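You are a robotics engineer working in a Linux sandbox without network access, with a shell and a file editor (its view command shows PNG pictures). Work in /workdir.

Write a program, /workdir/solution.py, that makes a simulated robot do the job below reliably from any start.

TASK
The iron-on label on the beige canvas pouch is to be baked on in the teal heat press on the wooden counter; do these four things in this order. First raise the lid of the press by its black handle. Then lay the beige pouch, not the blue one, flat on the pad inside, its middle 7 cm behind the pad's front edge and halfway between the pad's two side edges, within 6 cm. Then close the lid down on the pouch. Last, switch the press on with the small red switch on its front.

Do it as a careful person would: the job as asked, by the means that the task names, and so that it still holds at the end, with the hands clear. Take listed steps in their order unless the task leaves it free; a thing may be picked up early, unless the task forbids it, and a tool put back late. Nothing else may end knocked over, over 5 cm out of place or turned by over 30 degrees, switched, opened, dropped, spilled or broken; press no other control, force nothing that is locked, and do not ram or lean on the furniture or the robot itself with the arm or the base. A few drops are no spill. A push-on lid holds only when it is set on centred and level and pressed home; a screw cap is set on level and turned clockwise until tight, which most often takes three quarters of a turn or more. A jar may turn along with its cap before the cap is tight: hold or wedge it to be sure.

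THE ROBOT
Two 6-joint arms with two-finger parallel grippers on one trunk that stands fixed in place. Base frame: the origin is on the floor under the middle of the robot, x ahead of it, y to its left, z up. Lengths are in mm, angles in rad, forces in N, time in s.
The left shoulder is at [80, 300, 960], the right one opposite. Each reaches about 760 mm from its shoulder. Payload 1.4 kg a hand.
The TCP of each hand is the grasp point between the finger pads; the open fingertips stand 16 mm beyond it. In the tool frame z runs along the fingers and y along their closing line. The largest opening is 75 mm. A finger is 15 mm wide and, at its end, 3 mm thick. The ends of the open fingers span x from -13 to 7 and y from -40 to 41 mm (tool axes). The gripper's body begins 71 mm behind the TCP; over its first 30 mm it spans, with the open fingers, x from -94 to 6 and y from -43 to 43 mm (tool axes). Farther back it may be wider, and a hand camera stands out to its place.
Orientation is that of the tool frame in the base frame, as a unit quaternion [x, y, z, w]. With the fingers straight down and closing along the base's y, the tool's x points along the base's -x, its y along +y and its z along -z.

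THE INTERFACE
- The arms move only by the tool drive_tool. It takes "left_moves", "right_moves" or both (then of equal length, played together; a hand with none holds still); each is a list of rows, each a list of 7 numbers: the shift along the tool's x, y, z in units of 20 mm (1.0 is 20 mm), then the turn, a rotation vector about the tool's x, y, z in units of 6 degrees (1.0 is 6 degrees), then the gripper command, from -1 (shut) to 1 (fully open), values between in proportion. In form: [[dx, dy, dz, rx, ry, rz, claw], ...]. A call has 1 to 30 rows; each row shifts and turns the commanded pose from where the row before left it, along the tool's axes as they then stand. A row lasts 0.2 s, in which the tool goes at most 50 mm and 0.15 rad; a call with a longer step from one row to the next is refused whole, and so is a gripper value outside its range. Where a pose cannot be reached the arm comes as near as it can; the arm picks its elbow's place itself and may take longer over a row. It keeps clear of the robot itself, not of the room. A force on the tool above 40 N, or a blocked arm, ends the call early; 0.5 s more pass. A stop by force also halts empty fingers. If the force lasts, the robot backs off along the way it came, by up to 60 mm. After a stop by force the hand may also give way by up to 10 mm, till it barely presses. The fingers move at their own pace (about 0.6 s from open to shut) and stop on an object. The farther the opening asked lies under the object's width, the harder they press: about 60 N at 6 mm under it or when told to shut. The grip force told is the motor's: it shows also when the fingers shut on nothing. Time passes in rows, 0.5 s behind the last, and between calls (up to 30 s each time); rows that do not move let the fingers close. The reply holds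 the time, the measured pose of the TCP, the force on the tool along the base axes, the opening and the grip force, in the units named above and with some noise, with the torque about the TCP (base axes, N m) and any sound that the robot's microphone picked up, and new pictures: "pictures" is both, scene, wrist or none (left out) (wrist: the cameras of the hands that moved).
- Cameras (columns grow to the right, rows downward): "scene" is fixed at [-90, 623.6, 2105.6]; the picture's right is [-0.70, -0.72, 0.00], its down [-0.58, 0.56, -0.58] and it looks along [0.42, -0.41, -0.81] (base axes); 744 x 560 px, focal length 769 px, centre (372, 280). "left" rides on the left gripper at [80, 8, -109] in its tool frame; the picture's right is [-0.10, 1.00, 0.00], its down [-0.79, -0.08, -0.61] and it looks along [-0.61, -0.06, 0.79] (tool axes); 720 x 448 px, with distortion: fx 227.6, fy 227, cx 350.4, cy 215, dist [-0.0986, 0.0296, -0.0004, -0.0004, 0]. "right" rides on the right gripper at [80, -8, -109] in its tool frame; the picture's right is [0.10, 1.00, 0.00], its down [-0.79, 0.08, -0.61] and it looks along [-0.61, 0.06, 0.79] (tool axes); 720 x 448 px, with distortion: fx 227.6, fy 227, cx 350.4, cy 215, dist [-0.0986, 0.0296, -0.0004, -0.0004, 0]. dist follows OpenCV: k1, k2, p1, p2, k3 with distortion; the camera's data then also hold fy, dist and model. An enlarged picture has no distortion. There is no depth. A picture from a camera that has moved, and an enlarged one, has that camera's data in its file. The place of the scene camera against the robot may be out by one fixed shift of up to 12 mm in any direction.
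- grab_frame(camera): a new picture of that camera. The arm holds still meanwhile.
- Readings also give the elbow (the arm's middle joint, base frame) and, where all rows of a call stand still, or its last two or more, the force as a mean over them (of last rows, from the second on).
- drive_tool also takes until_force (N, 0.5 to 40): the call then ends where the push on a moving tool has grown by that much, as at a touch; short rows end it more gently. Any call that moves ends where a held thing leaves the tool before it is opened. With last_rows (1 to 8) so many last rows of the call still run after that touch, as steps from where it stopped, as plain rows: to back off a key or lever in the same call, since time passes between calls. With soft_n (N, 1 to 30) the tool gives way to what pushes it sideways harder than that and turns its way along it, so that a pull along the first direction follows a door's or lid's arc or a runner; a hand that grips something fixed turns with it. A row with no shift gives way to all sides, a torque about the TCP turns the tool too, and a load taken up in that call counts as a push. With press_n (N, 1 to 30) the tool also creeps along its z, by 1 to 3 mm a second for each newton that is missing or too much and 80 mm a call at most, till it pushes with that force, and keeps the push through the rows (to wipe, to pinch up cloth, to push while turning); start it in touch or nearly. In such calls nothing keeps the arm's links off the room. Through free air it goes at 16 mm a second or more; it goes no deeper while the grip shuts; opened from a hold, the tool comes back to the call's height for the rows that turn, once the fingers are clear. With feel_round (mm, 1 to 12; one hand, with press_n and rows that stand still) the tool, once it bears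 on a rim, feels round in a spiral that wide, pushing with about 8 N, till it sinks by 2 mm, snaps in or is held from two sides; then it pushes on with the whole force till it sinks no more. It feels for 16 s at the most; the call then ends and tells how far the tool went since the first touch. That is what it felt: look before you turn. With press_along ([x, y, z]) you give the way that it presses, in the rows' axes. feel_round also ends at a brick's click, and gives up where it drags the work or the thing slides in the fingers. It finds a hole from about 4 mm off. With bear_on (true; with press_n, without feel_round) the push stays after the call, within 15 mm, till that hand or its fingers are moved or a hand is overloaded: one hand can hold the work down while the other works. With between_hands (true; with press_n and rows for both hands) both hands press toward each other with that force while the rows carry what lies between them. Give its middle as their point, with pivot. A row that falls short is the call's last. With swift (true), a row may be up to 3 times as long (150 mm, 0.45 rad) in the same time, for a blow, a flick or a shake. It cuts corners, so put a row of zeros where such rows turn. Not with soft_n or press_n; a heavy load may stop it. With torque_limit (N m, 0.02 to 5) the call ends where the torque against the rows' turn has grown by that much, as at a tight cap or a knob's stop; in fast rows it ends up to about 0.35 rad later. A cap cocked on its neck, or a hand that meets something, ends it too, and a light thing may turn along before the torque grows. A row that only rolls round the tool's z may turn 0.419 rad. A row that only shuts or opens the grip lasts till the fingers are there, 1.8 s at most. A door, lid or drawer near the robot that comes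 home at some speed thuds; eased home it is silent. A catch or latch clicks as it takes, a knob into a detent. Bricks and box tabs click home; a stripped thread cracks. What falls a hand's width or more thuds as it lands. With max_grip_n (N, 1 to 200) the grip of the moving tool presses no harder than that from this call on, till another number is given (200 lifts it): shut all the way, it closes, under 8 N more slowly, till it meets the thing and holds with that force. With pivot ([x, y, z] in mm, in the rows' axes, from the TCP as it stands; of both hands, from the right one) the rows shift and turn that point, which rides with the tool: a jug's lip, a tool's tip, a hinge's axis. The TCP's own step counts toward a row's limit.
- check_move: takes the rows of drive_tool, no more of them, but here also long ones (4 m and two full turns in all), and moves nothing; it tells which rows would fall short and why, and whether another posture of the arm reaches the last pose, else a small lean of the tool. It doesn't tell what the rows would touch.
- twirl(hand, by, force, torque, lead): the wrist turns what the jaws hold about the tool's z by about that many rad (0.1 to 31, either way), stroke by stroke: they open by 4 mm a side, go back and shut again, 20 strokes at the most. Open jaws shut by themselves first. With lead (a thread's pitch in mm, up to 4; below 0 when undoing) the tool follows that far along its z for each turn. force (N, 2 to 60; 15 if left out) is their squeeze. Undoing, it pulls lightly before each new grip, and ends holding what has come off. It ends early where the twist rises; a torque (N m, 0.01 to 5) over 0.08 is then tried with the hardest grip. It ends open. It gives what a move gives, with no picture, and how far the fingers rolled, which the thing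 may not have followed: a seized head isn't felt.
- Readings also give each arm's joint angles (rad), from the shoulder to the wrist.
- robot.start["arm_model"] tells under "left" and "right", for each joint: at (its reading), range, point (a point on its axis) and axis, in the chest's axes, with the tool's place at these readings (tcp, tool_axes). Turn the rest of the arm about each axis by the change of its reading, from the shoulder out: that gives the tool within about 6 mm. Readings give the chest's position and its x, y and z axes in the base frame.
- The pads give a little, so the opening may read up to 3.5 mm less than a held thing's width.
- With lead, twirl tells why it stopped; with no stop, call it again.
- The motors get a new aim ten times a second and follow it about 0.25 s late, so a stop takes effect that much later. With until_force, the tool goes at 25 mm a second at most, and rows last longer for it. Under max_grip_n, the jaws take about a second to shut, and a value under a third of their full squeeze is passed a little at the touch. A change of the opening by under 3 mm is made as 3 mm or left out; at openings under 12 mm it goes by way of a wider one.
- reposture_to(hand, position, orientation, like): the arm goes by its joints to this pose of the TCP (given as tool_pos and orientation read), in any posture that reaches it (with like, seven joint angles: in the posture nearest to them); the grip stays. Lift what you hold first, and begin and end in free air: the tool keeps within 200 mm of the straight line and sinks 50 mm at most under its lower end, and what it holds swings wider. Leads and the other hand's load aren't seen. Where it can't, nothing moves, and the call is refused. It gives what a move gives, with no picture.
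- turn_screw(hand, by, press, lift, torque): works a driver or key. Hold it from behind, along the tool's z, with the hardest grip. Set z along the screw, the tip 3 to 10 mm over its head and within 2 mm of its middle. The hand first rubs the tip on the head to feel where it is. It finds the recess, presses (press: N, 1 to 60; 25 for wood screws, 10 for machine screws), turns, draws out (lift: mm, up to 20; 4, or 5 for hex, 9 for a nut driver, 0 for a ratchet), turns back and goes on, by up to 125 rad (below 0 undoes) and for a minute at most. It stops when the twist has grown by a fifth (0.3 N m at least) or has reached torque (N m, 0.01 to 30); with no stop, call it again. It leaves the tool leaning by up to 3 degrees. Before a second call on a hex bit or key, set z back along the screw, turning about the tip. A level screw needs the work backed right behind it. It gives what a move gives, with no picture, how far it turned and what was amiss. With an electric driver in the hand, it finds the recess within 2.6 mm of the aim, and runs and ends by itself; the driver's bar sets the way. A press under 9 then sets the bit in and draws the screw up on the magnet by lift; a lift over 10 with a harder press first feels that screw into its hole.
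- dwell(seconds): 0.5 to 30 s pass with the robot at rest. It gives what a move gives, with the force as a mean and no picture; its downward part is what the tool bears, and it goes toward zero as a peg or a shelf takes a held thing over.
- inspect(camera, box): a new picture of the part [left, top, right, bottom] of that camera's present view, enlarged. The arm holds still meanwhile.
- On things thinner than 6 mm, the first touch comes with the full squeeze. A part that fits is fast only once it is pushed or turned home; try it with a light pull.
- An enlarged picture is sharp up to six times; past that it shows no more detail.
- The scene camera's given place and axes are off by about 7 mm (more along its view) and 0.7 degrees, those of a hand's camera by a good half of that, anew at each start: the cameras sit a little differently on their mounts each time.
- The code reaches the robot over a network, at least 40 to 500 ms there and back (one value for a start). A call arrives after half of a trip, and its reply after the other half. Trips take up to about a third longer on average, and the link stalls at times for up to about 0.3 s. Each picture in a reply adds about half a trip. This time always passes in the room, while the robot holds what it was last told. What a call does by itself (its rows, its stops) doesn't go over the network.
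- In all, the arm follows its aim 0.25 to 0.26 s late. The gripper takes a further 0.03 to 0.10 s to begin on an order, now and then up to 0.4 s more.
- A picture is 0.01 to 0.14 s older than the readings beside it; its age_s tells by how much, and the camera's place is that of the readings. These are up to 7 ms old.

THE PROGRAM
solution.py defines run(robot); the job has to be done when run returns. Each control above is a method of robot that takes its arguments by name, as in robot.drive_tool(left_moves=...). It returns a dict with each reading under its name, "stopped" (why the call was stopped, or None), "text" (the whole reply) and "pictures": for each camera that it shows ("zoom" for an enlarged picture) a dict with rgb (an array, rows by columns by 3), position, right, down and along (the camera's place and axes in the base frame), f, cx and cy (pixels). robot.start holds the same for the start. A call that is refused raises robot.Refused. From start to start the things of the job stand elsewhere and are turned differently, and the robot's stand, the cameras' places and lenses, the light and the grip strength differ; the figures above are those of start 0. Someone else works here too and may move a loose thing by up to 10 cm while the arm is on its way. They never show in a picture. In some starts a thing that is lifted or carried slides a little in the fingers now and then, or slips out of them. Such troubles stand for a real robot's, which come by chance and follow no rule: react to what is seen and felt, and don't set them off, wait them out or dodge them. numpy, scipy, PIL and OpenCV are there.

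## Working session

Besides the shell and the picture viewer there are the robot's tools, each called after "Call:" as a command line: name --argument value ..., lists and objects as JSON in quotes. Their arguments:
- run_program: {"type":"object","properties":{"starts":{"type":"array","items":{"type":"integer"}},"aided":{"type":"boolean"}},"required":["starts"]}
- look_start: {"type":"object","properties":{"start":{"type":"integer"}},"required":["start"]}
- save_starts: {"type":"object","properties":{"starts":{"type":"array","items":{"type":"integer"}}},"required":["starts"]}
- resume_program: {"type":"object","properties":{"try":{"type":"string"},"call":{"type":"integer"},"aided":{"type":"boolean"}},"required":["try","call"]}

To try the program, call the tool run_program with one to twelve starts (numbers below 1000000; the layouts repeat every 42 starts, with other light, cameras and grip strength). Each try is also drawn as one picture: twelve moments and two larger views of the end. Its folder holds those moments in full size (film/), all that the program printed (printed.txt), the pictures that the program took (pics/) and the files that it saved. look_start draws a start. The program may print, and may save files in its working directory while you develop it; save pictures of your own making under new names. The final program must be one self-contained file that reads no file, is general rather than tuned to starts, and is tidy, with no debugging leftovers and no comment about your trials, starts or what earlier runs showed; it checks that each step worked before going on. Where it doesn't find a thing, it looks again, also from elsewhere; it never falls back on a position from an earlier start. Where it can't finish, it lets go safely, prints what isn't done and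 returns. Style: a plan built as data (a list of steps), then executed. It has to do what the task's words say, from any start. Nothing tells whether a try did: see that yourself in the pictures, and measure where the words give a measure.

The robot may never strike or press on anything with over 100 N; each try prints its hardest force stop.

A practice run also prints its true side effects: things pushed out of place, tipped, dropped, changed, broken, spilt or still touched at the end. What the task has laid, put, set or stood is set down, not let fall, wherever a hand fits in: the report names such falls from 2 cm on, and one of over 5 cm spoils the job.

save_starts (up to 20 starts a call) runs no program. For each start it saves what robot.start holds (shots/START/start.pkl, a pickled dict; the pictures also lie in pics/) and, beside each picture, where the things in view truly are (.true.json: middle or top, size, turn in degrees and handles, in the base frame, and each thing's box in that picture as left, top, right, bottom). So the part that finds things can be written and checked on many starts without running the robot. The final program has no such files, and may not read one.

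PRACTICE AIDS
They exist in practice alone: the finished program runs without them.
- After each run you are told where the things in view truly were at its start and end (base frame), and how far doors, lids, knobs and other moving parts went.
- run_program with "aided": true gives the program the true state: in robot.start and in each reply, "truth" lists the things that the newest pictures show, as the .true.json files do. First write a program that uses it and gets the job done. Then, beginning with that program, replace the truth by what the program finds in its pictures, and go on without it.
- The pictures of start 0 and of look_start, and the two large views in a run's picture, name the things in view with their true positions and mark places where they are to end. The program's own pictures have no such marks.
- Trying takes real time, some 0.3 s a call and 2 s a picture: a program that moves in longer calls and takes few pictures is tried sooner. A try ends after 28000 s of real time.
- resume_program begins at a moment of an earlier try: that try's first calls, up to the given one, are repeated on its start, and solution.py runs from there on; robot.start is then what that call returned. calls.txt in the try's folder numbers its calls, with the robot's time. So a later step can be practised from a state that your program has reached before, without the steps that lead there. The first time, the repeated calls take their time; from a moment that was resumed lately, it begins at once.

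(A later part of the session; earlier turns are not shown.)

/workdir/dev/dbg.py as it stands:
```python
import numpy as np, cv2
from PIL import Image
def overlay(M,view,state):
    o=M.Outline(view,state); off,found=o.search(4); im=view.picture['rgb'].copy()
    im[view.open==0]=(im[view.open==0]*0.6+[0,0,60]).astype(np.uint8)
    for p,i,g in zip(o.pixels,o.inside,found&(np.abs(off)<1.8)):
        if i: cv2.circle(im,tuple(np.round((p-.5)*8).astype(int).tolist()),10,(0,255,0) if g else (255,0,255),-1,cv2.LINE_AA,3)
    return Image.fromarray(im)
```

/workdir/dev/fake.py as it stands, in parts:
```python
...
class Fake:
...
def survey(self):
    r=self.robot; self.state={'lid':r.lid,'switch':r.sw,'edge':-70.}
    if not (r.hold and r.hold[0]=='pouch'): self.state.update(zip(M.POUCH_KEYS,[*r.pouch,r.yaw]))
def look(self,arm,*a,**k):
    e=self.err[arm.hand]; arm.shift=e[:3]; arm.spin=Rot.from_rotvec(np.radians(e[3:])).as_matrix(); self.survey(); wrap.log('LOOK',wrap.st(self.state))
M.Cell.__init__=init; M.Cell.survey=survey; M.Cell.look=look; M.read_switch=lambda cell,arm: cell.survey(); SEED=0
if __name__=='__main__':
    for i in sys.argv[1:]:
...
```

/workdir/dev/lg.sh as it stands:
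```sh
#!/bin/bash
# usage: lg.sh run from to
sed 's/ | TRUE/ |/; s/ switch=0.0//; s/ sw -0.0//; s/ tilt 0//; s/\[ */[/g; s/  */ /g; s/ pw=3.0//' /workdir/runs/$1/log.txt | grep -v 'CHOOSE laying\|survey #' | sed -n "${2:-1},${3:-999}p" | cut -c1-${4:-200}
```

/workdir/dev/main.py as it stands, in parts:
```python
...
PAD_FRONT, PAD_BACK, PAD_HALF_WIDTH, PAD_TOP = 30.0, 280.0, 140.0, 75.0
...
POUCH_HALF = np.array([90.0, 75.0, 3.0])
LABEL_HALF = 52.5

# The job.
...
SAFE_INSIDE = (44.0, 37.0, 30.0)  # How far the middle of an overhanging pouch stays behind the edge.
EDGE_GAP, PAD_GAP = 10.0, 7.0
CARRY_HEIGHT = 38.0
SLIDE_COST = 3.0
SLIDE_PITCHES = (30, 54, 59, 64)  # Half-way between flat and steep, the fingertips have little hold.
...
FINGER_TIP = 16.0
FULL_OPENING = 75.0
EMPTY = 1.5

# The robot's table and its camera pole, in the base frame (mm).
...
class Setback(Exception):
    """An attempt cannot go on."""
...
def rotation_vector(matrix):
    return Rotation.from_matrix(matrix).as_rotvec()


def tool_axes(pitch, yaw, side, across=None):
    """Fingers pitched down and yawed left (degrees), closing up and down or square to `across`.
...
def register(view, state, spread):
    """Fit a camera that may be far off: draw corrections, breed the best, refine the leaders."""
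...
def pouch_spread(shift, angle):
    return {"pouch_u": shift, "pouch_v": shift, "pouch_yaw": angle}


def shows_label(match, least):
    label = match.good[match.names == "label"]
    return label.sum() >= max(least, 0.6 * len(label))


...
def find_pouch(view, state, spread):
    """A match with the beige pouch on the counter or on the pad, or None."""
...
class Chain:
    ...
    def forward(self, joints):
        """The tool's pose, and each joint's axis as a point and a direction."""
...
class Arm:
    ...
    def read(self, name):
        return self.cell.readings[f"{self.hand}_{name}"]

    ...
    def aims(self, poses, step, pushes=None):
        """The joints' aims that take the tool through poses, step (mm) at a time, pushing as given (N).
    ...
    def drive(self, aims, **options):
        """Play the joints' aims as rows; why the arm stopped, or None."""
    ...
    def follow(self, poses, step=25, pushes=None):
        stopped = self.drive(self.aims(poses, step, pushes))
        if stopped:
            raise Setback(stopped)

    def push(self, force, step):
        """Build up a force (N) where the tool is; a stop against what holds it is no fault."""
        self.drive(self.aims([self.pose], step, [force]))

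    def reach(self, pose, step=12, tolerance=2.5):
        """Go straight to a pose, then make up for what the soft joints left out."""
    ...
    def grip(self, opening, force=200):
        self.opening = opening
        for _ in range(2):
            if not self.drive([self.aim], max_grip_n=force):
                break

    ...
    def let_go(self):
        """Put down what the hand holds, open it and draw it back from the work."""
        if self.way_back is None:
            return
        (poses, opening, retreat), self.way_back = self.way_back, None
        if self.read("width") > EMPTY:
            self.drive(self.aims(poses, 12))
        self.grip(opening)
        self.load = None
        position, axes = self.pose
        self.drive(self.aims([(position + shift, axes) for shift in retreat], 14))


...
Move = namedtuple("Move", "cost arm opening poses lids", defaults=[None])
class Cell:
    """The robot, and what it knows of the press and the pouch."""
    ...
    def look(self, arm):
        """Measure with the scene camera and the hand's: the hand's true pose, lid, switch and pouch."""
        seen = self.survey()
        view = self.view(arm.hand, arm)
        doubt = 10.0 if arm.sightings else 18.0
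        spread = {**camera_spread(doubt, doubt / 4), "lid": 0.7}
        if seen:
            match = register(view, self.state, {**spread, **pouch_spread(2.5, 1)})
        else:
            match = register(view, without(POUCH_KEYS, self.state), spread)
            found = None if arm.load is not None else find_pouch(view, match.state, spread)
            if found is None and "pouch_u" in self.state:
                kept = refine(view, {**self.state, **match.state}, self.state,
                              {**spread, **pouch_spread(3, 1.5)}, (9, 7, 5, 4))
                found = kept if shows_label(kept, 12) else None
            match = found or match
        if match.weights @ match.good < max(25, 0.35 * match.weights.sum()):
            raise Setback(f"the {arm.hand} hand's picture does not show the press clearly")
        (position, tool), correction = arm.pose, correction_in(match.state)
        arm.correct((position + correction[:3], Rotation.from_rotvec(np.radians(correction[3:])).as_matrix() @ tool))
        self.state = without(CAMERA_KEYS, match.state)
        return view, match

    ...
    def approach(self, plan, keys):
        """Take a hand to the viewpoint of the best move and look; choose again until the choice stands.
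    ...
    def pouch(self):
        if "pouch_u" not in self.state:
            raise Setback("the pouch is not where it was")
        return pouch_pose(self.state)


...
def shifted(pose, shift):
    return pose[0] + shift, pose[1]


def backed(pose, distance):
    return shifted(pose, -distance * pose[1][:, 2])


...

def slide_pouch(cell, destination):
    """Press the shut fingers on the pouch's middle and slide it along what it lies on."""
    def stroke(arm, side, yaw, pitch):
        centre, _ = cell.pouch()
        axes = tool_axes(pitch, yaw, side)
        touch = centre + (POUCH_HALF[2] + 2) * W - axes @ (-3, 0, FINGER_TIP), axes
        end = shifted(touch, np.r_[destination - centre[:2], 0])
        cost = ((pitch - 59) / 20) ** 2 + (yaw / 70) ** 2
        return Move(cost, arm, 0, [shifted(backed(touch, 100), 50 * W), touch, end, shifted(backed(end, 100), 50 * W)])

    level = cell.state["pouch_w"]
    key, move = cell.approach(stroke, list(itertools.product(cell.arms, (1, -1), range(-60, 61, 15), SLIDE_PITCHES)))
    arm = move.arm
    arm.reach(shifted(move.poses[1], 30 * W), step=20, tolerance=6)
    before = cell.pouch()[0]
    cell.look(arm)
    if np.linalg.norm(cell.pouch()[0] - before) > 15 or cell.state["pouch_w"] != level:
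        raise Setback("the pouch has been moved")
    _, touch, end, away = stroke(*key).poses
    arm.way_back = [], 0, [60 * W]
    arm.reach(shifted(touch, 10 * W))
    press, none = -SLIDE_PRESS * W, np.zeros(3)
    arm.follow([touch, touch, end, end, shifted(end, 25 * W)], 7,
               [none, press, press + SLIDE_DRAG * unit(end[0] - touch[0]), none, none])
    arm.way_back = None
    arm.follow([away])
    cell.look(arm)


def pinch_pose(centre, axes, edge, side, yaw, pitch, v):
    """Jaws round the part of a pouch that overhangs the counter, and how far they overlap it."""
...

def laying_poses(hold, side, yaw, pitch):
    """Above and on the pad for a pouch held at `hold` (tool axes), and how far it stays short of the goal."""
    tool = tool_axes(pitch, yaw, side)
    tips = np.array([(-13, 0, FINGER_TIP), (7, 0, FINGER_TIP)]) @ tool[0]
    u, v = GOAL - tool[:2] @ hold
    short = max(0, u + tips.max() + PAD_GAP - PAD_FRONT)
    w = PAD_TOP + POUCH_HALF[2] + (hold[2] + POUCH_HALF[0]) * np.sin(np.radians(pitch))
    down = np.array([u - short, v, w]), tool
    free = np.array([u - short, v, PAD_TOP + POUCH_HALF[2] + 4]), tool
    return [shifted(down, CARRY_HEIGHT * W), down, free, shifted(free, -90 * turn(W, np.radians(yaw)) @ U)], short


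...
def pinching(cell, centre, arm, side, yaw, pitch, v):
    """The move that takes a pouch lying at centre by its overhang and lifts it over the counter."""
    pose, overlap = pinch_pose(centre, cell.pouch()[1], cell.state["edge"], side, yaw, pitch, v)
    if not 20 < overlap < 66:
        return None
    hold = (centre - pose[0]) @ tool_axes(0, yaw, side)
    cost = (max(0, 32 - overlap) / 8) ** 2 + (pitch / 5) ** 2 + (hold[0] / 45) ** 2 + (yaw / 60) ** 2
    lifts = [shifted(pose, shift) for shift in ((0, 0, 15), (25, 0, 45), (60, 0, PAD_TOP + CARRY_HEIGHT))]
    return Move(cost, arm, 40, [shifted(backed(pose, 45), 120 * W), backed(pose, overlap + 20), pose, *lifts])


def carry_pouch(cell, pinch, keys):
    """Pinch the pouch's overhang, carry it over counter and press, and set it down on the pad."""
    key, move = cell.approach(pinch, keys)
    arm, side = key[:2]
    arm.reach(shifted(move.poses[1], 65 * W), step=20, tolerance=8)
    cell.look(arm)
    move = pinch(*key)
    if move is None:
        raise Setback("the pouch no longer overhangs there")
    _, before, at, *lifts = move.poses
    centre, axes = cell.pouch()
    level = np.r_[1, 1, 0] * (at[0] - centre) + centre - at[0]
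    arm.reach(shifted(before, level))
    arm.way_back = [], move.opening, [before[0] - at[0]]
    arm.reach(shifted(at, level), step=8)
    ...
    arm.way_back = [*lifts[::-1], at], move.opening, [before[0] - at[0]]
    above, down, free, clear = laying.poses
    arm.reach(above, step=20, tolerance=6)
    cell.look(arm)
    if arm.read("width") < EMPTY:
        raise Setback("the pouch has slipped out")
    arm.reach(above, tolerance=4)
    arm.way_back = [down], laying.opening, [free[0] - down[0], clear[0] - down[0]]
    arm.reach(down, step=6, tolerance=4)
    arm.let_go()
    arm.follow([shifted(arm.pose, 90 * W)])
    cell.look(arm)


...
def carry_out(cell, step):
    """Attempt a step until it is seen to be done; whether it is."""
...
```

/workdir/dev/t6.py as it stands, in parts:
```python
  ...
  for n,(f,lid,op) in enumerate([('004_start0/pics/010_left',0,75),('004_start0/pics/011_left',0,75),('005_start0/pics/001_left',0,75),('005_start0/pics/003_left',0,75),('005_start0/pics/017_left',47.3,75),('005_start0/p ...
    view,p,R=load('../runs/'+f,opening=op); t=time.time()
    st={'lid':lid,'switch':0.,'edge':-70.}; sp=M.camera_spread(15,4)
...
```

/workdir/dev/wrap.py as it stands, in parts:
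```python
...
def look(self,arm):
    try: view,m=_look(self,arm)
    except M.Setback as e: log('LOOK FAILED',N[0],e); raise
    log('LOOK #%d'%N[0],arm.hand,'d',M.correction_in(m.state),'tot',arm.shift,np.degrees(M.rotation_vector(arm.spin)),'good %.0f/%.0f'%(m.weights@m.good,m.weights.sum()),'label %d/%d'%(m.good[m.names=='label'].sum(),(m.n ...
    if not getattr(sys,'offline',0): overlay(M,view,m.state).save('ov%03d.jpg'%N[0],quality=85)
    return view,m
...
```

View /workdir/dev/v1.png

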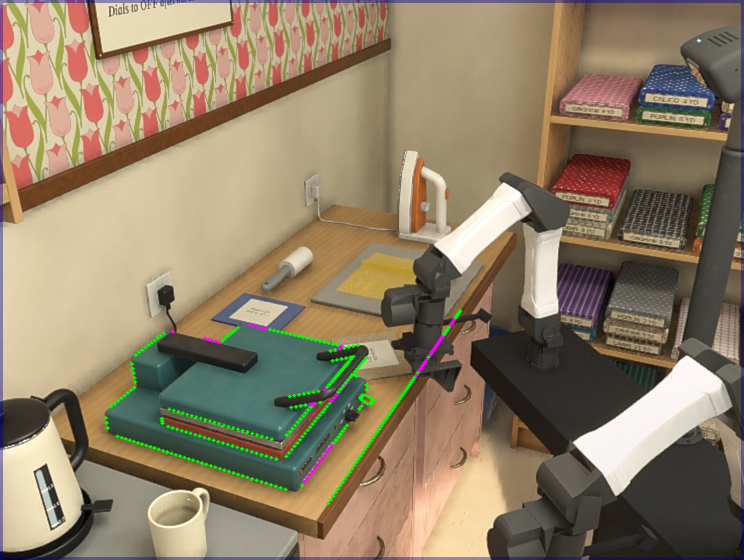

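```bash
cd /workdir/dev && python - <<'EOF'
s=open('main.py').read()
def rep(a,b,n=1):
    global s
    assert s.count(a)==n,(s.count(a),a)
    s=s.replace(a,b)
rep('''def shows_label(match, least):
    label = match.good[match.names == "label"]
    return label.sum() >= max(least, 0.6 * len(label))
''','''def shows_label(match, least, share=0.6):
    label = match.good[match.names == "label"]
    return label.sum() >= max(least, share * len(label))
''')
rep('''            match = register(view, self.state, {**spread, **pouch_spread(2.5, 1)})
''','''            match = register(view, self.state, {**spread, **pouch_spread(2.5, 1)})
            if not shows_label(match, 0, 0.75):
                match = find_pouch(view, match.state, spread) or match
''')
rep('''def laying_poses(hold, side, yaw, pitch):
''','''def reach_between_jaws(centre, axes, position, flat):
    """How far a pouch reaches back from the fingertips, and how far the hand must draw back to pass it."""
    x, _, z = ((centre + POUCH_RIM @ axes.T - position) @ flat).T
    depth = FINGER_TIP - z
    return depth[(HAND_OUTLINE[0][0] < x) & (x < 14)].max(), (depth - np.interp(x, *HAND_OUTLINE, left=200)).max()


def laying_poses(hold, side, yaw, pitch):
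''')
rep('''    pose, overlap = pinch_pose(centre, cell.pouch()[1], cell.state["edge"], side, yaw, pitch, v)
    if not 20 < overlap < 66:
        return None
    hold = (centre - pose[0]) @ tool_axes(0, yaw, side)
    cost = (max(0, 32 - overlap) / 8) ** 2 + (pitch / 5) ** 2 + (hold[0] / 45) ** 2 + (yaw / 60) ** 2
    lifts = [shifted(pose, shift) for shift in ((0, 0, 15), (25, 0, 45), (60, 0, PAD_TOP + CARRY_HEIGHT))]
    return Move(cost, arm, 40, [shifted(backed(pose, 45), 120 * W), backed(pose, overlap + 20), pose, *lifts])
''','''    axes, flat = cell.pouch()[1], tool_axes(0, yaw, side)
    pose, overlap = pinch_pose(centre, axes, cell.state["edge"], side, yaw, pitch, v)
    if overlap < 20:
        return None
    deepest, draw = reach_between_jaws(centre, axes, pose[0], flat)
    if deepest > THROAT:
        return None
    hold = (centre - pose[0]) @ flat
    cost = (max(0, 32 - overlap) / 8) ** 2 + (pitch / 5) ** 2 + (hold[0] / 45) ** 2 + (yaw / 60) ** 2
    before = backed(pose, draw + PASSING_GAP)
    lifts = [shifted(pose, shift) for shift in ((0, 0, 15), (25, 0, 45), (60, 0, PAD_TOP + CARRY_HEIGHT))]
    return Move(cost, arm, 40, [shifted(backed(pose, 45), 120 * W), before, pose, *lifts])
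''')
rep('''EDGE_GAP, PAD_GAP = 10.0, 7.0
CARRY_HEIGHT = 38.0
''','''EDGE_GAP, PAD_GAP, PASSING_GAP = 10.0, 10.0, 18.0
CARRY_HEIGHT = 44.0
''')
rep('''FULL_OPENING = 75.0
EMPTY = 1.5
''','''THROAT = 68.0
FULL_OPENING = 75.0
EMPTY = 1.5
HAND_OUTLINE = (-100, -58, -33, -21, 15, 20), (61, 48, 28, 0, 0, 200)  # Tool x, and how far behind the tips.
''')
rep('''LABEL_HALF = 52.5
''','''POUCH_RIM = POUCH_HALF * [spot for along in np.linspace(-1, 1, 37) for side in (-1, 1)
                          for spot in ((along, side, 0), (side, along, 0))]
LABEL_HALF = 52.5
''')
open('main.py','w').write(s)

w=open('wrap.py').read()
w=w.replace("""'tot',arm.shift,np.degrees(M.rotation_vector(arm.spin)),'good""","""'tot',arm.pose[0]-arm.chain.forward(arm.joints)[0][0],np.degrees(M.rotation_vector(arm.pose[1]@arm.chain.forward(arm.joints)[0][1].T)),'good""")
open('wrap.py','w').write(w)
EOF
grep -n "CHOOSE pinch" ../runs/027_start3*/log.txt | cut -c1-150 | sed 's/..\/runs\///'; ./lg.sh 027_start38 24 60 200
```

```text
027_start3/log.txt:32:CHOOSE pinch_from 11.86 ((-33.1 -296.9 3.0) right -1 0 8 15) base 10.56 margin 0.35 cpu 4.5
027_start3/log.txt:55:CHOOSE pinch_from 7.05 (None right -1 0 4 30) base 5.67 margin 0.29 cpu 2.2
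027_start3/log.txt:56:CHOOSE pinch 7.05 (right -1 0 4 30) base 5.67 margin 0.29 cpu 0.2
027_start3/log.txt:60:CHOOSE pinch 6.30 (right -1 0 4 30) base 5.80 margin 0.37 cpu 0.1
027_start32/log.txt:33:CHOOSE pinch_from 11.62 ((-26.1 -317.2 3.0) right -1 0 8 0) base 10.32 margin 0.36 cpu 2.0
027_start32/log.txt:53:CHOOSE pinch_from 8.03 (None right -1 0 8 -15) base 6.74 margin 0.36 cpu 1.3
027_start32/log.txt:54:CHOOSE pinch 8.03 (right -1 0 8 -15) base 6.74 margin 0.36 cpu 0.2
027_start32/log.txt:59:CHOOSE pinch 6.75 (right -1 0 8 -15) base 6.74 margin 0.36 cpu 0.2
027_start32/log.txt:84:CHOOSE pinch_from 8.18 (None right -1 0 8 -15) base 6.89 margin 0.37 cpu 1.4
027_start32/log.txt:85:CHOOSE pinch 8.55 (right -1 0 8 -30) base 7.22 margin 0.32 cpu 0.2
027_start32/log.txt:320:CHOOSE pinch_from 17.77 ((-33.1 -353.0 3.0) right -1 -15 4 -15) base 15.03 margin 0.15 cpu 2.7
027_start32/log.txt:330:CHOOSE pinch_from 17.77 ((-33.1 -353.0 3.0) right -1 -15 4 -15) base 15.04 margin 0.15 cpu 2.8
027_start32/log.txt:339:CHOOSE pinch_from 17.77 ((-33.1 -353.0 3.0) right -1 -15 4 -15) base 15.04 margin 0.15 cpu 2.8
027_start33/log.txt:33:CHOOSE pinch_from 11.06 ((-26.1 -284.0 3.0) right -1 0 4 15) base 8.66 margin 0.33 cpu 2.6
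027_start33/log.txt:53:CHOOSE pinch_from 7.56 (None right -1 0 4 30) base 5.07 margin 0.31 cpu 1.7
027_start33/log.txt:54:CHOOSE pinch 7.56 (right -1 0 4 30) base 5.07 margin 0.31 cpu 0.2
027_start33/log.txt:59:CHOOSE pinch 7.34 (right -1 0 8 30) base 7.04 margin 0.26 cpu 0.2
027_start34/log.txt:32:CHOOSE pinch_from 9.53 ((-26.1 -299.5 3.0) right -1 -15 4 0) base 7.69 margin 0.22 cpu 2.3
027_start34/log.txt:52:CHOOSE pinch_from 6.20 (None right -1 -15 4 30) base 3.25 margin 0.17 cpu 1.9
027_start34/log.txt:53:CHOOSE pinch 6.20 (right -1 -15 4 30) base 3.25 margin 0.17 cpu 0.2
027_start34/log.txt:57:CHOOSE pinch 4.35 (right -1 -15 4 0) base 3.45 margin 0.20 cpu 0.1
027_start35/log.txt:36:CHOOSE pinch_from 9.90 ((-26.4 -342.1 3.0) right -1 -15 4 30) base 7.45 margin 0.18 cpu 1.8
027_start35/log.txt:56:CHOOSE pinch_from 6.46 (None right -1 -15 4 0) base 3.55 margin 0.15 cpu 1.3
027_start35/log.txt:57:CHOOSE pinch 6.46 (right -1 -15 4 0) base 3.55 margin 0.15 cpu 0.2
027_start35/log.txt:61:CHOOSE pinch 5.90 (right -1 -15 8 0) base 5.57 margin 0.25 cpu 0.2
027_start36/log.txt:31:CHOOSE pinch_from 10.73 ((-26.0 -336.7 3.0) right -1 -15 4 0) base 8.10 margin 0.19 cpu 4.4
027_start36/log.txt:54:CHOOSE pinch_from 7.12 (None right -1 -15 4 15) base 4.22 margin 0.14 cpu 2.6
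027_start36/log.txt:55:CHOOSE pinch 7.12 (right -1 -15 4 15) base 4.22 margin 0.14 cpu 0.3
027_start36/log.txt:59:CHOOSE pinch 5.78 (right -1 -15 4 15) base 4.22 margin 0.14 cpu 0.2
027_start37/log.txt:32:CHOOSE pinch_from 10.53 ((-40.1 -367.5 3.0) left -1 -15 0 15) base 8.81 margin 0.30 cpu 3.4
027_start37/log.txt:51:CHOOSE pinch_from 9.61 ((-40.1 -366.8 3.0) left -1 -15 0 15) base 8.09 margin 0.30 cpu 3.1
027_start37/log.txt:72:CHOOSE pinch_from 5.68 (None left -1 -15 0 15) base 4.27 margin 0.30 cpu 2.3
027_start37/log.txt:73:CHOOSE pinch 5.68 (left -1 -15 0 15) base 4.27 margin 0.30 cpu 0.2
027_start37/log.txt:78:CHOOSE pinch 4.35 (left -1 -15 0 15) base 4.26 margin 0.31 cpu 0.2
027_start38/log.txt:41:CHOOSE pinch_from 8.87 ((-25.9 -337.1 3.0) right -1 -15 4 15) base 6.94 margin 0.21 cpu 1.8
027_start38/log.txt:63:CHOOSE pinch_from 9.04 ((-25.9 -354.7 3.0) right -1 -15 4 30) base 7.27 margin 0.23 cpu 2.4
027_start38/log.txt:84:CHOOSE pinch_from 5.36 (None right -1 -15 4 15) base 3.23 margin 0.22 cpu 1.8
027_start38/log.txt:85:CHOOSE pinch 5.36 (right -1 -15 4 15) base 3.23 margin 0.22 cpu 0.2
027_start38/log.txt:89:CHOOSE pinch 4.93 (right -1 -15 4 30) base 4.20 margin 0.20 cpu 0.2
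027_start38/log.txt:109:CHOOSE pinch_from 6.29 (None right -1 -15 4 30) base 4.21 margin 0.19 cpu 1.9
027_start38/log.txt:110:CHOOSE pinch 6.53 (right -1 -15 8 15) base 5.20 margin 0.31 cpu 0.2
027_start38/log.txt:143:CHOOSE pinch_from 15.97 ((-39.9 -327.4 3.0) right -1 -15 4 15) base 12.90 margin 0.18 cpu 3.2
027_start38/log.txt:153:CHOOSE pinch_from 15.68 ((-39.9 -327.4 3.0) right -1 -15 4 15) base 12.73 margin 0.18 cpu 3.2
027_start38/log.txt:162:CHOOSE pinch_from 15.68 ((-39.9 -327.4 3.0) right -1 -15 4 15) base 12.73 margin 0.18 cpu 3.2
027_start38/log.txt:171:CHOOSE pinch_from 15.68 ((-39.9 -327.4 3.0) right -1 -15 4 15) base 12.73 margin 0.18 cpu 3.2
027_start38/log.txt:180:CHOOSE pinch_from 15.68 ((-39.9 -327.4 3.0) right -1 -15 4 15) base 12.73 margin 0.18 cpu 3.2
027_start38/log.txt:189:CHOOSE pinch_from 15.68 ((-39.9 -327.4 3.0) right -1 -15 4 15) base 12.73 margin 0.18 cpu 3.0
027_start38/log.txt:198:CHOOSE pinch_from 15.68 ((-39.9 -327.4 3.0) right -1 -15 4 15) base 12.73 margin 0.18 cpu 3.2
027_start38/log.txt:207:CHOOSE pinch_from 15.68 ((-39.9 -327.4 3.0) right -1 -15 4 15) base 12.73 margin 0.18 cpu 3.3
027_start38/log.txt:216:CHOOSE pinch_from 15.68 ((-39.9 -327.4 3.0) right -1 -15 4 15) base 12.73 margin 0.18 cpu 3.2
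027_start38/log.txt:225:CHOOSE pinch_from 15.68 ((-39.9 -327.4 3.0) right -1 -15 4 15) base 12.73 margin 0.18 cpu 3.3
027_start39/log.txt:30:CHOOSE pinch_from 10.86 ((-25.9 -272.0 3.0) right -1 0 8 0) base 9.50 margin 0.30 cpu 4.5
027_start39/log.txt:50:CHOOSE pinch_from 6.62 (None right -1 0 8 15) base 5.18 margin 0.28 cpu 2.0
027_start39/log.txt:51:CHOOSE pinch 6.62 (right -1 0 8 15) base 5.18 margin 0.28 cpu 0.2
027_start39/log.txt:55:CHOOSE pinch 5.21 (right -1 0 8 15) base 5.18 margin 0.32 cpu 0.2
===== lay the beige pouch on the pad
 SETTLE #25 left dt 2.8 moved [0.2 0. -0.5] [0. 0.1 0.1] dj [0. 0.1 0. 0. 0. 0.1] fk-read [-0.1 -0.1 0.9] [0.1 -0.1 -0. ]
 #26 l t=60 foll/travel p [-309.9 333.8 246.9] err [-0.5 -0.7 0.3] [0.2 -0.4 0.3] w 56.6 F [3. 0. 2.] lead [-0.3 -0.4 0.1 0.7 -0.5 -0.5] m 0.93 | lid 50.8 pouch [23. -304. 3.] yaw 33
CHOOSE gaze 1.87 (right 1 40 45 220) base 0.73 margin 0.90 cpu 0.0
 #28 r t=64 foll/travel p [-55.4 -430.4 153. ] err [-2. 0.2 -2.5] [0.2 1.2 0. ] w 0.0 F [-2. -0. 1.] lead [0.3 0.3 0.1 -0.9 -0.4 0.3] m 0.89 | lid 50.8 pouch [23. -304. 3.] yaw 33
LOOK #30 right d [0.3 -11.1 6.7 -2.7 -2.6 0. ] tot [0.3 -11.1 6.7] [-2.7 -2.6 0. ] good 179/187 label 39/39 lid=51.2 pu=23.1 pv=-305.8 pyaw=33.2 | lid 50.8 pouch [23. -304. 3.] yaw 33
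CHOOSE gaze 0.74 (right 1 40 45 220) base 0.73 margin 0.87 cpu 0.0
CHOOSE pinch_from 8.87 ((-25.9 -337.1 3.0) right -1 -15 4 15) base 6.94 margin 0.21 cpu 1.8
CHOOSE stroke 1.15 (right 1 15 59) base 0.05 margin 0.43 cpu 0.1
 #31 r t=71 foll/travel p [-35.9 -318.6 154. ] err [-0.6 -0.2 -3.4] [-0. 0.7 0.1] w 0.0 F [-9. -4. -4.] lead [0.5 0.4 -0.3 0.1 0.6 0.4] m 0.43 | lid 50.8 pouch [23. -304. 3.] yaw 33
LOOK #33 right d [0. 3.6 2.1 0.2 -0.2 0.3] tot [0.3 -7.6 8.7] [-2.5 -2.8 0.3] good 122/160 label 40/40 lid=50.7 pu=23.7 pv=-305.4 pyaw=33.1 | lid 50.8 pouch [23. -304. 3.] yaw 33
CHOOSE stroke 0.05 (right 1 15 59) base 0.05 margin 0.43 cpu 0.0
 #34 r t=75 foll/reach p [14.5 -306.9 46.6] err [-0.5 -2.3 -5.1] [-0.4 0.6 -0.4] w 0.0 F [-7. -2. -1.] lead [-0.1 0.2 -0.3 -0.8 0.4 -0.3] m 0.43 | lid 50.8 pouch [56. -346. 3.] yaw 24
LOOK #36 right d [-0.4 0.4 -2.2 0.3 0.1 0.3] tot [-0. -7.1 6.6] [-2.2 -2.7 0.6] good 62/98 label 0/0 lid=50.7 | lid 50.8 pouch [56. -346. 3.] yaw 24
!!! lay the beige pouch on the pad: the pouch is not where it was; looking again
 #37 r t=83 foll/travel p [-304.4 -734.4 250.5] err [-2.5 0. 2. ] [-0.4 0.3 -0.8] w 0.0 F [3. -1. 4.] lead [-0.5 -0.6 0.8 0. -0.6 -0.3] m 0.93 | lid 50.8 pouch [56. -346. 3.] yaw 24
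CHOOSE gaze 1.93 (left -1 -60 45 220) base 0.73 margin 0.48 cpu 0.0
 #40 l t=89 foll/travel p [-5. -147.1 152.3] err [-1.9 -1.9 -3.3] [-0.1 0.2 -0.1] w 0.0 F [-11. 2. -5.] lead [-0.1 1. -1.5 1.3 -0.5 0. ] m 0.50 | lid 50.8 pouch [56. -346. 3.] yaw 24
LOOK #42 left d [1.8 -3.9 -3.8 2.5 0.4 2.5] tot [0.9 -6.2 0.9] [0.1 -0. 2. ] good 208/251 label 40/40 lid=50.7 pu=56.4 pv=-346.4 pyaw=23.6 | lid 50.8 pouch [56. -346. 3.] yaw 24
CHOOSE gaze 0.74 (left -1 -60 45 220) base 0.73 margin 0.49 cpu 0.0
CHOOSE pinch_from 9.04 ((-25.9 -354.7 3.0) right -1 -15 4 30) base 7.27 margin 0.23 cpu 2.4
CHOOSE stroke 1.20 (right -1 0 59) base 0.00 margin 0.51 cpu 0.0
 #43 l t=99 foll/travel p [-309.9 330. 243.6] err [-2.3 -0.5 0.8] [0.5 -0. 0.2] w 0.0 F [3. 1. 4.] lead [-0.1 -0.2 0.2 -0.4 0.1 -0.1] m 0.92 | lid 50.8 pouch [56. -346. 3.] yaw 24
 #44 r t=104 foll/travel p [-3.7 -350.1 153.7] err [-0.4 -0.7 -3.7] [-0.1 0.6 -0. ] w 0.0 F [1. 1. 0.] lead [0.3 0.3 -0.2 0. 0.5 -0.3] m 0.50 | lid 50.8 pouch [56. -346. 3.] yaw 24
LOOK #46 right d [-5. 9.1 2.7 0.7 0.1 0.2] tot [-5.1 2. 9.3] [-1.4 -2.6 0.8] good 175/177 label 40/40 lid=50.9 pu=56.1 pv=-346.9 pyaw=24.1 | lid 50.8 pouch [56. -346. 3.] yaw 24
CHOOSE stroke 0.00 (right -1 0 59) base 0.00 margin 0.52 cpu 0.0
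 #47 r t=108 foll/reach p [48.5 -349.9 49.5] err [0.7 -0. -2.2] [0.2 0.1 -0.1] w 0.0 F [4. 2. 2.] lead [-0.1 0.3 -0. -0.6 -0. -0.5] m 0.60 | lid 50.8 pouch [56. -346. 3.] yaw 24
LOOK #49 right d [-0. -0.1 -0.7 -0.3 -0. 0.2] tot [-5.1 1.9 8.6] [-1.7 -2.6 1. ] good 154/156 label 30/30 lid=51.1 pu=56.1 pv=-347.3 pyaw=24.2 | lid 50.8 pouch [56. -346. 3.] yaw 24
 #50 r t=110 foll/reach p [48.2 -351.1 28.5] err [0.3 -0.7 -3.2] [0.1 0.1 -0.2] w 0.0 F [1. 0. 2.] lead [-0.1 0.4 0.5 -0.3 0.3 -0. ] m 0.66 | lid 50.8 pouch [56. -346. 3.] yaw 24
 #51 r t=112 foll/reach p [45.3 -350.2 29.4] err [-2.6 0.1 -2.3] [-0.3 0.8 0.2] w 0.0 F [-1. -0. -2.] lead [0.2 -1.1 -0.1 -0.6 0.1 -0.1] m 0.66 | lid 50.8 pouch [56. -346. 3.] yaw 24
 #52 r t=112 foll/reach p [47.1 -351.7 30.1] err [-0.8 -1.4 -1.6] [0.1 0.1 -0.2] w 0.0 F [1. 1. 0.] lead [-0. -1.2 0.2 -0.4 0.4 0.1] m 0.67 | lid 50.8 pouch [56. -346. 3.] yaw 24
 #54 r t=120 foll/slide_ p [-35.5 -357.1 44.5] err [-1.3 0.6 -2.2] [0.2 0.7 -0.2] w 0.0 F [-4. -3. -2.] lead [0.2 -1.1 -0.2 -0.1 0.8 -0.1] m 0.91 | lid 50.8 pouch [-20. -351. 3.] yaw 24
 #55 r t=122 foll/slide_ p [-86.1 -359.3 159. ] err [-0.5 -1.6 1.6] [0.2 0.1 -0. ] w 0.0 F [-2. -2. -5.] lead [0.6 -0.9 -0.5 0.1 1.2 0.4] m 0.64 | lid 50.8 pouch [-20. -351. 3.] yaw 24
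LOOK #57 right d [0.8 1.5 0.4 0.4 0.1 -0.4] tot [-4.3 3.4 9. ] [-1.3 -2.5 0.6] good 165/168 label 40/40 lid=51.1 pu=-19.7 pv=-350.0 pyaw=24.0 | lid 50.8 pouch [-20. -351. 3.] yaw 24
CHOOSE pinch_from 5.36 (None right -1 -15 4 15) base 3.23 margin 0.22 cpu 1.8
CHOOSE pinch 5.36 (right -1 -15 4 15) base 3.23 margin 0.22 cpu 0.2
 #58 r t=132 foll/travel p [-143.8 -324. 141.2] err [-1.8 -0.6 1.2] [0.5 0.5 -0.1] w 40.2 F [2. 1. -1.] lead [0.5 0.2 0.8 -3.2 0.9 -2. ] m 0.28 | lid 50.8 pouch [-20. -351. 3.] yaw 24
```

```bash
cd /workdir/dev && cat > t26.py <<'EOF'
"""offline: whole job with the kinematic stand-in over pouch yaws; short report"""
import fake, wrap, sys, io, re, numpy as np, contextlib
from multiprocessing import Pool
M=fake.M
def one(a):
    i,yaw=a; L=[]; wrap.log=lambda *x: L.append(' '.join(map(str,x))); fake.SEED=i*1000+yaw
    f=fake.Fake(i); f.yaw=float(yaw); f.lid=51.
    with contextlib.redirect_stdout(io.StringIO()):
        cell=M.Cell(f)
        ok=M.carry_out(cell,M.PLAN[1]._replace(attempts=6))
    p=[l for l in L if l.startswith('CHOOSE pinch ')]; s=[l for l in L if l.startswith('CHOOSE pinch_from')]
    return i,yaw,ok,len(s),(p[-1][13:60] if p else s[-1][:70]),[l[36:80] for l in L if l.startswith('!!!')][:2]
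if __name__=='__main__':
    jobs=[(int(i),y) for i in sys.argv[1].split(',') for y in range(0,180,int(sys.argv[2]))]
    with Pool(2) as p:
        for r in p.imap(one,jobs): print(*r,flush=True)
EOF
python - <<'EOF'
s=open('/workdir/dev/fake.py').read()
s=s.replace("e=self.err[arm.hand]; arm.shift=e[:3]; arm.spin=Rot.from_rotvec(np.radians(e[3:])).as_matrix(); self.survey()","e=self.err[arm.hand]; arm.sightings=[0]; arm.shift=e[:3]; arm.spin=Rot.from_rotvec(np.radians(e[3:])).as_matrix(); self.survey()")
s=s.replace("if __name__=='__main__':","M.SLACK[:]=1e-4; M.MOST_LEAD[:]=1e-4\nif __name__=='__main__':")
open('/workdir/dev/fake.py','w').write(s)
EOF
time OMP_NUM_THREADS=1 python t26.py 3,1 15
```

```text
3 0 True 2 6.30 (right -1 0 4 15) base 5.53 margin 0.30 cp []
3 15 True 2 5.56 (right -1 0 4 0) base 5.15 margin 0.32 cpu []
3 30 True 2 8.29 (right -1 -15 4 15) base 4.64 margin 0.04  []
3 45 True 2 6.94 (right -1 0 8 15) base 6.94 margin 0.38 cp []
3 60 True 2 7.37 (right -1 0 8 0) base 7.35 margin 0.32 cpu []
3 75 True 2 8.75 (left 1 0 8 0) base 8.10 margin 0.31 cpu 0 []
3 90 True 2 5.49 (right -1 0 4 15) base 4.71 margin 0.41 cp []
3 105 True 2 6.58 (right -1 0 8 15) base 6.58 margin 0.37 cp []
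3 120 True 2 4.62 (right -1 0 4 0) base 4.55 margin 0.37 cpu []
3 135 True 2 8.58 (left 1 0 8 -15) base 8.29 margin 0.26 cpu []
3 150 True 2 6.42 (right -1 0 4 30) base 5.87 margin 0.30 cp []
3 165 True 2 6.96 (right -1 0 8 15) base 6.91 margin 0.35 cp []
1 0 True 2 6.91 (right -1 0 8 15) base 5.86 margin 0.28 cp []
1 15 True 2 5.79 (right -1 0 8 0) base 5.74 margin 0.31 cpu []
1 30 True 2 6.00 (right -1 0 8 -15) base 5.41 margin 0.34 c []
1 45 True 2 7.43 (left -1 0 8 15) base 7.09 margin 0.25 cpu []
1 60 True 2 6.61 (right -1 -15 4 0) base 4.73 margin 0.11 c []
1 75 True 2 6.45 (right -1 0 8 15) base 6.00 margin 0.28 cp []
1 90 True 2 6.38 (right -1 0 8 15) base 5.84 margin 0.31 cp []
1 105 True 2 5.63 (right -1 0 4 15) base 3.93 margin 0.36 cp []
1 120 True 2 6.91 (right -1 0 8 15) base 5.84 margin 0.28 cp []
1 135 True 2 7.56 (right -1 0 8 30) base 5.95 margin 0.27 cp []
1 150 True 2 5.80 (right -1 0 8 0) base 5.75 margin 0.31 cpu []
1 165 True 2 6.37 (right -1 -15 4 30) base 4.24 margin 0.14  []
real	1m42.762s
user	3m21.005s
sys	0m0.169s
```

```bash
cd /workdir/dev && python - <<'EOF'
s=open('main.py').read()
def rep(a,b,n=1):
    global s
    assert s.count(a)==n,(s.count(a),a)
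    s=s.replace(a,b)
rep('''def slide_pouch(cell, destination):
''','''def confirm_pouch(cell, arm):
    """Look once more from close by; the pouch has to lie where it did."""
    before = cell.pouch()[0]
    cell.look(arm)
    if np.linalg.norm(cell.pouch()[0] - before) > 15:
        raise Setback("the pouch has been moved")


def slide_pouch(cell, destination):
''')
rep('''    level = cell.state["pouch_w"]
    key, move = cell.approach(stroke, list(itertools.product(cell.arms, (1, -1), range(-60, 61, 15), SLIDE_PITCHES)))
    arm = move.arm
    arm.reach(shifted(move.poses[1], 30 * W), step=20, tolerance=6)
    before = cell.pouch()[0]
    cell.look(arm)
    if np.linalg.norm(cell.pouch()[0] - before) > 15 or cell.state["pouch_w"] != level:
        raise Setback("the pouch has been moved")
''','''    level = cell.state["pouch_w"]
    key, move = cell.approach(stroke, list(itertools.product(cell.arms, (1, -1), range(-60, 61, 15), SLIDE_PITCHES)))
    if cell.state["pouch_w"] != level:
        raise Setback("the pouch has been moved")
    arm = move.arm
    arm.reach(shifted(move.poses[1], 30 * W), step=20, tolerance=6)
    confirm_pouch(cell, arm)
''')
rep('''    arm.reach(shifted(move.poses[1], 65 * W), step=20, tolerance=8)
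    cell.look(arm)
''','''    arm.reach(shifted(move.poses[1], 65 * W), step=20, tolerance=8)
    confirm_pouch(cell, arm)
''')
rep('''    arm.reach(down, step=6, tolerance=4)
    arm.let_go()
''','''    arm.follow([down], 6)
    arm.let_go()
''')
rep('''        if self.read("width") > EMPTY:
            self.drive(self.aims(poses, 12))
        self.grip(opening)
''','''        if poses and self.read("width") > EMPTY:
            self.drive(self.aims(poses, 12))
            self.push(np.zeros(3), 12)
        self.grip(opening)
''')
open('main.py','w').write(s)
EOF
OMP_NUM_THREADS=1 python fake.py 8 2>&1 | grep '!!!\|=====\|time\|Error' ; cp wrap.py ../solution.py
```

```text
===== raise the lid
===== lay the beige pouch on the pad
===== close the lid
===== switch the press on
===== take the hands away
===== take the hands away
!!! all steps are done
time 142.10000000000036
```

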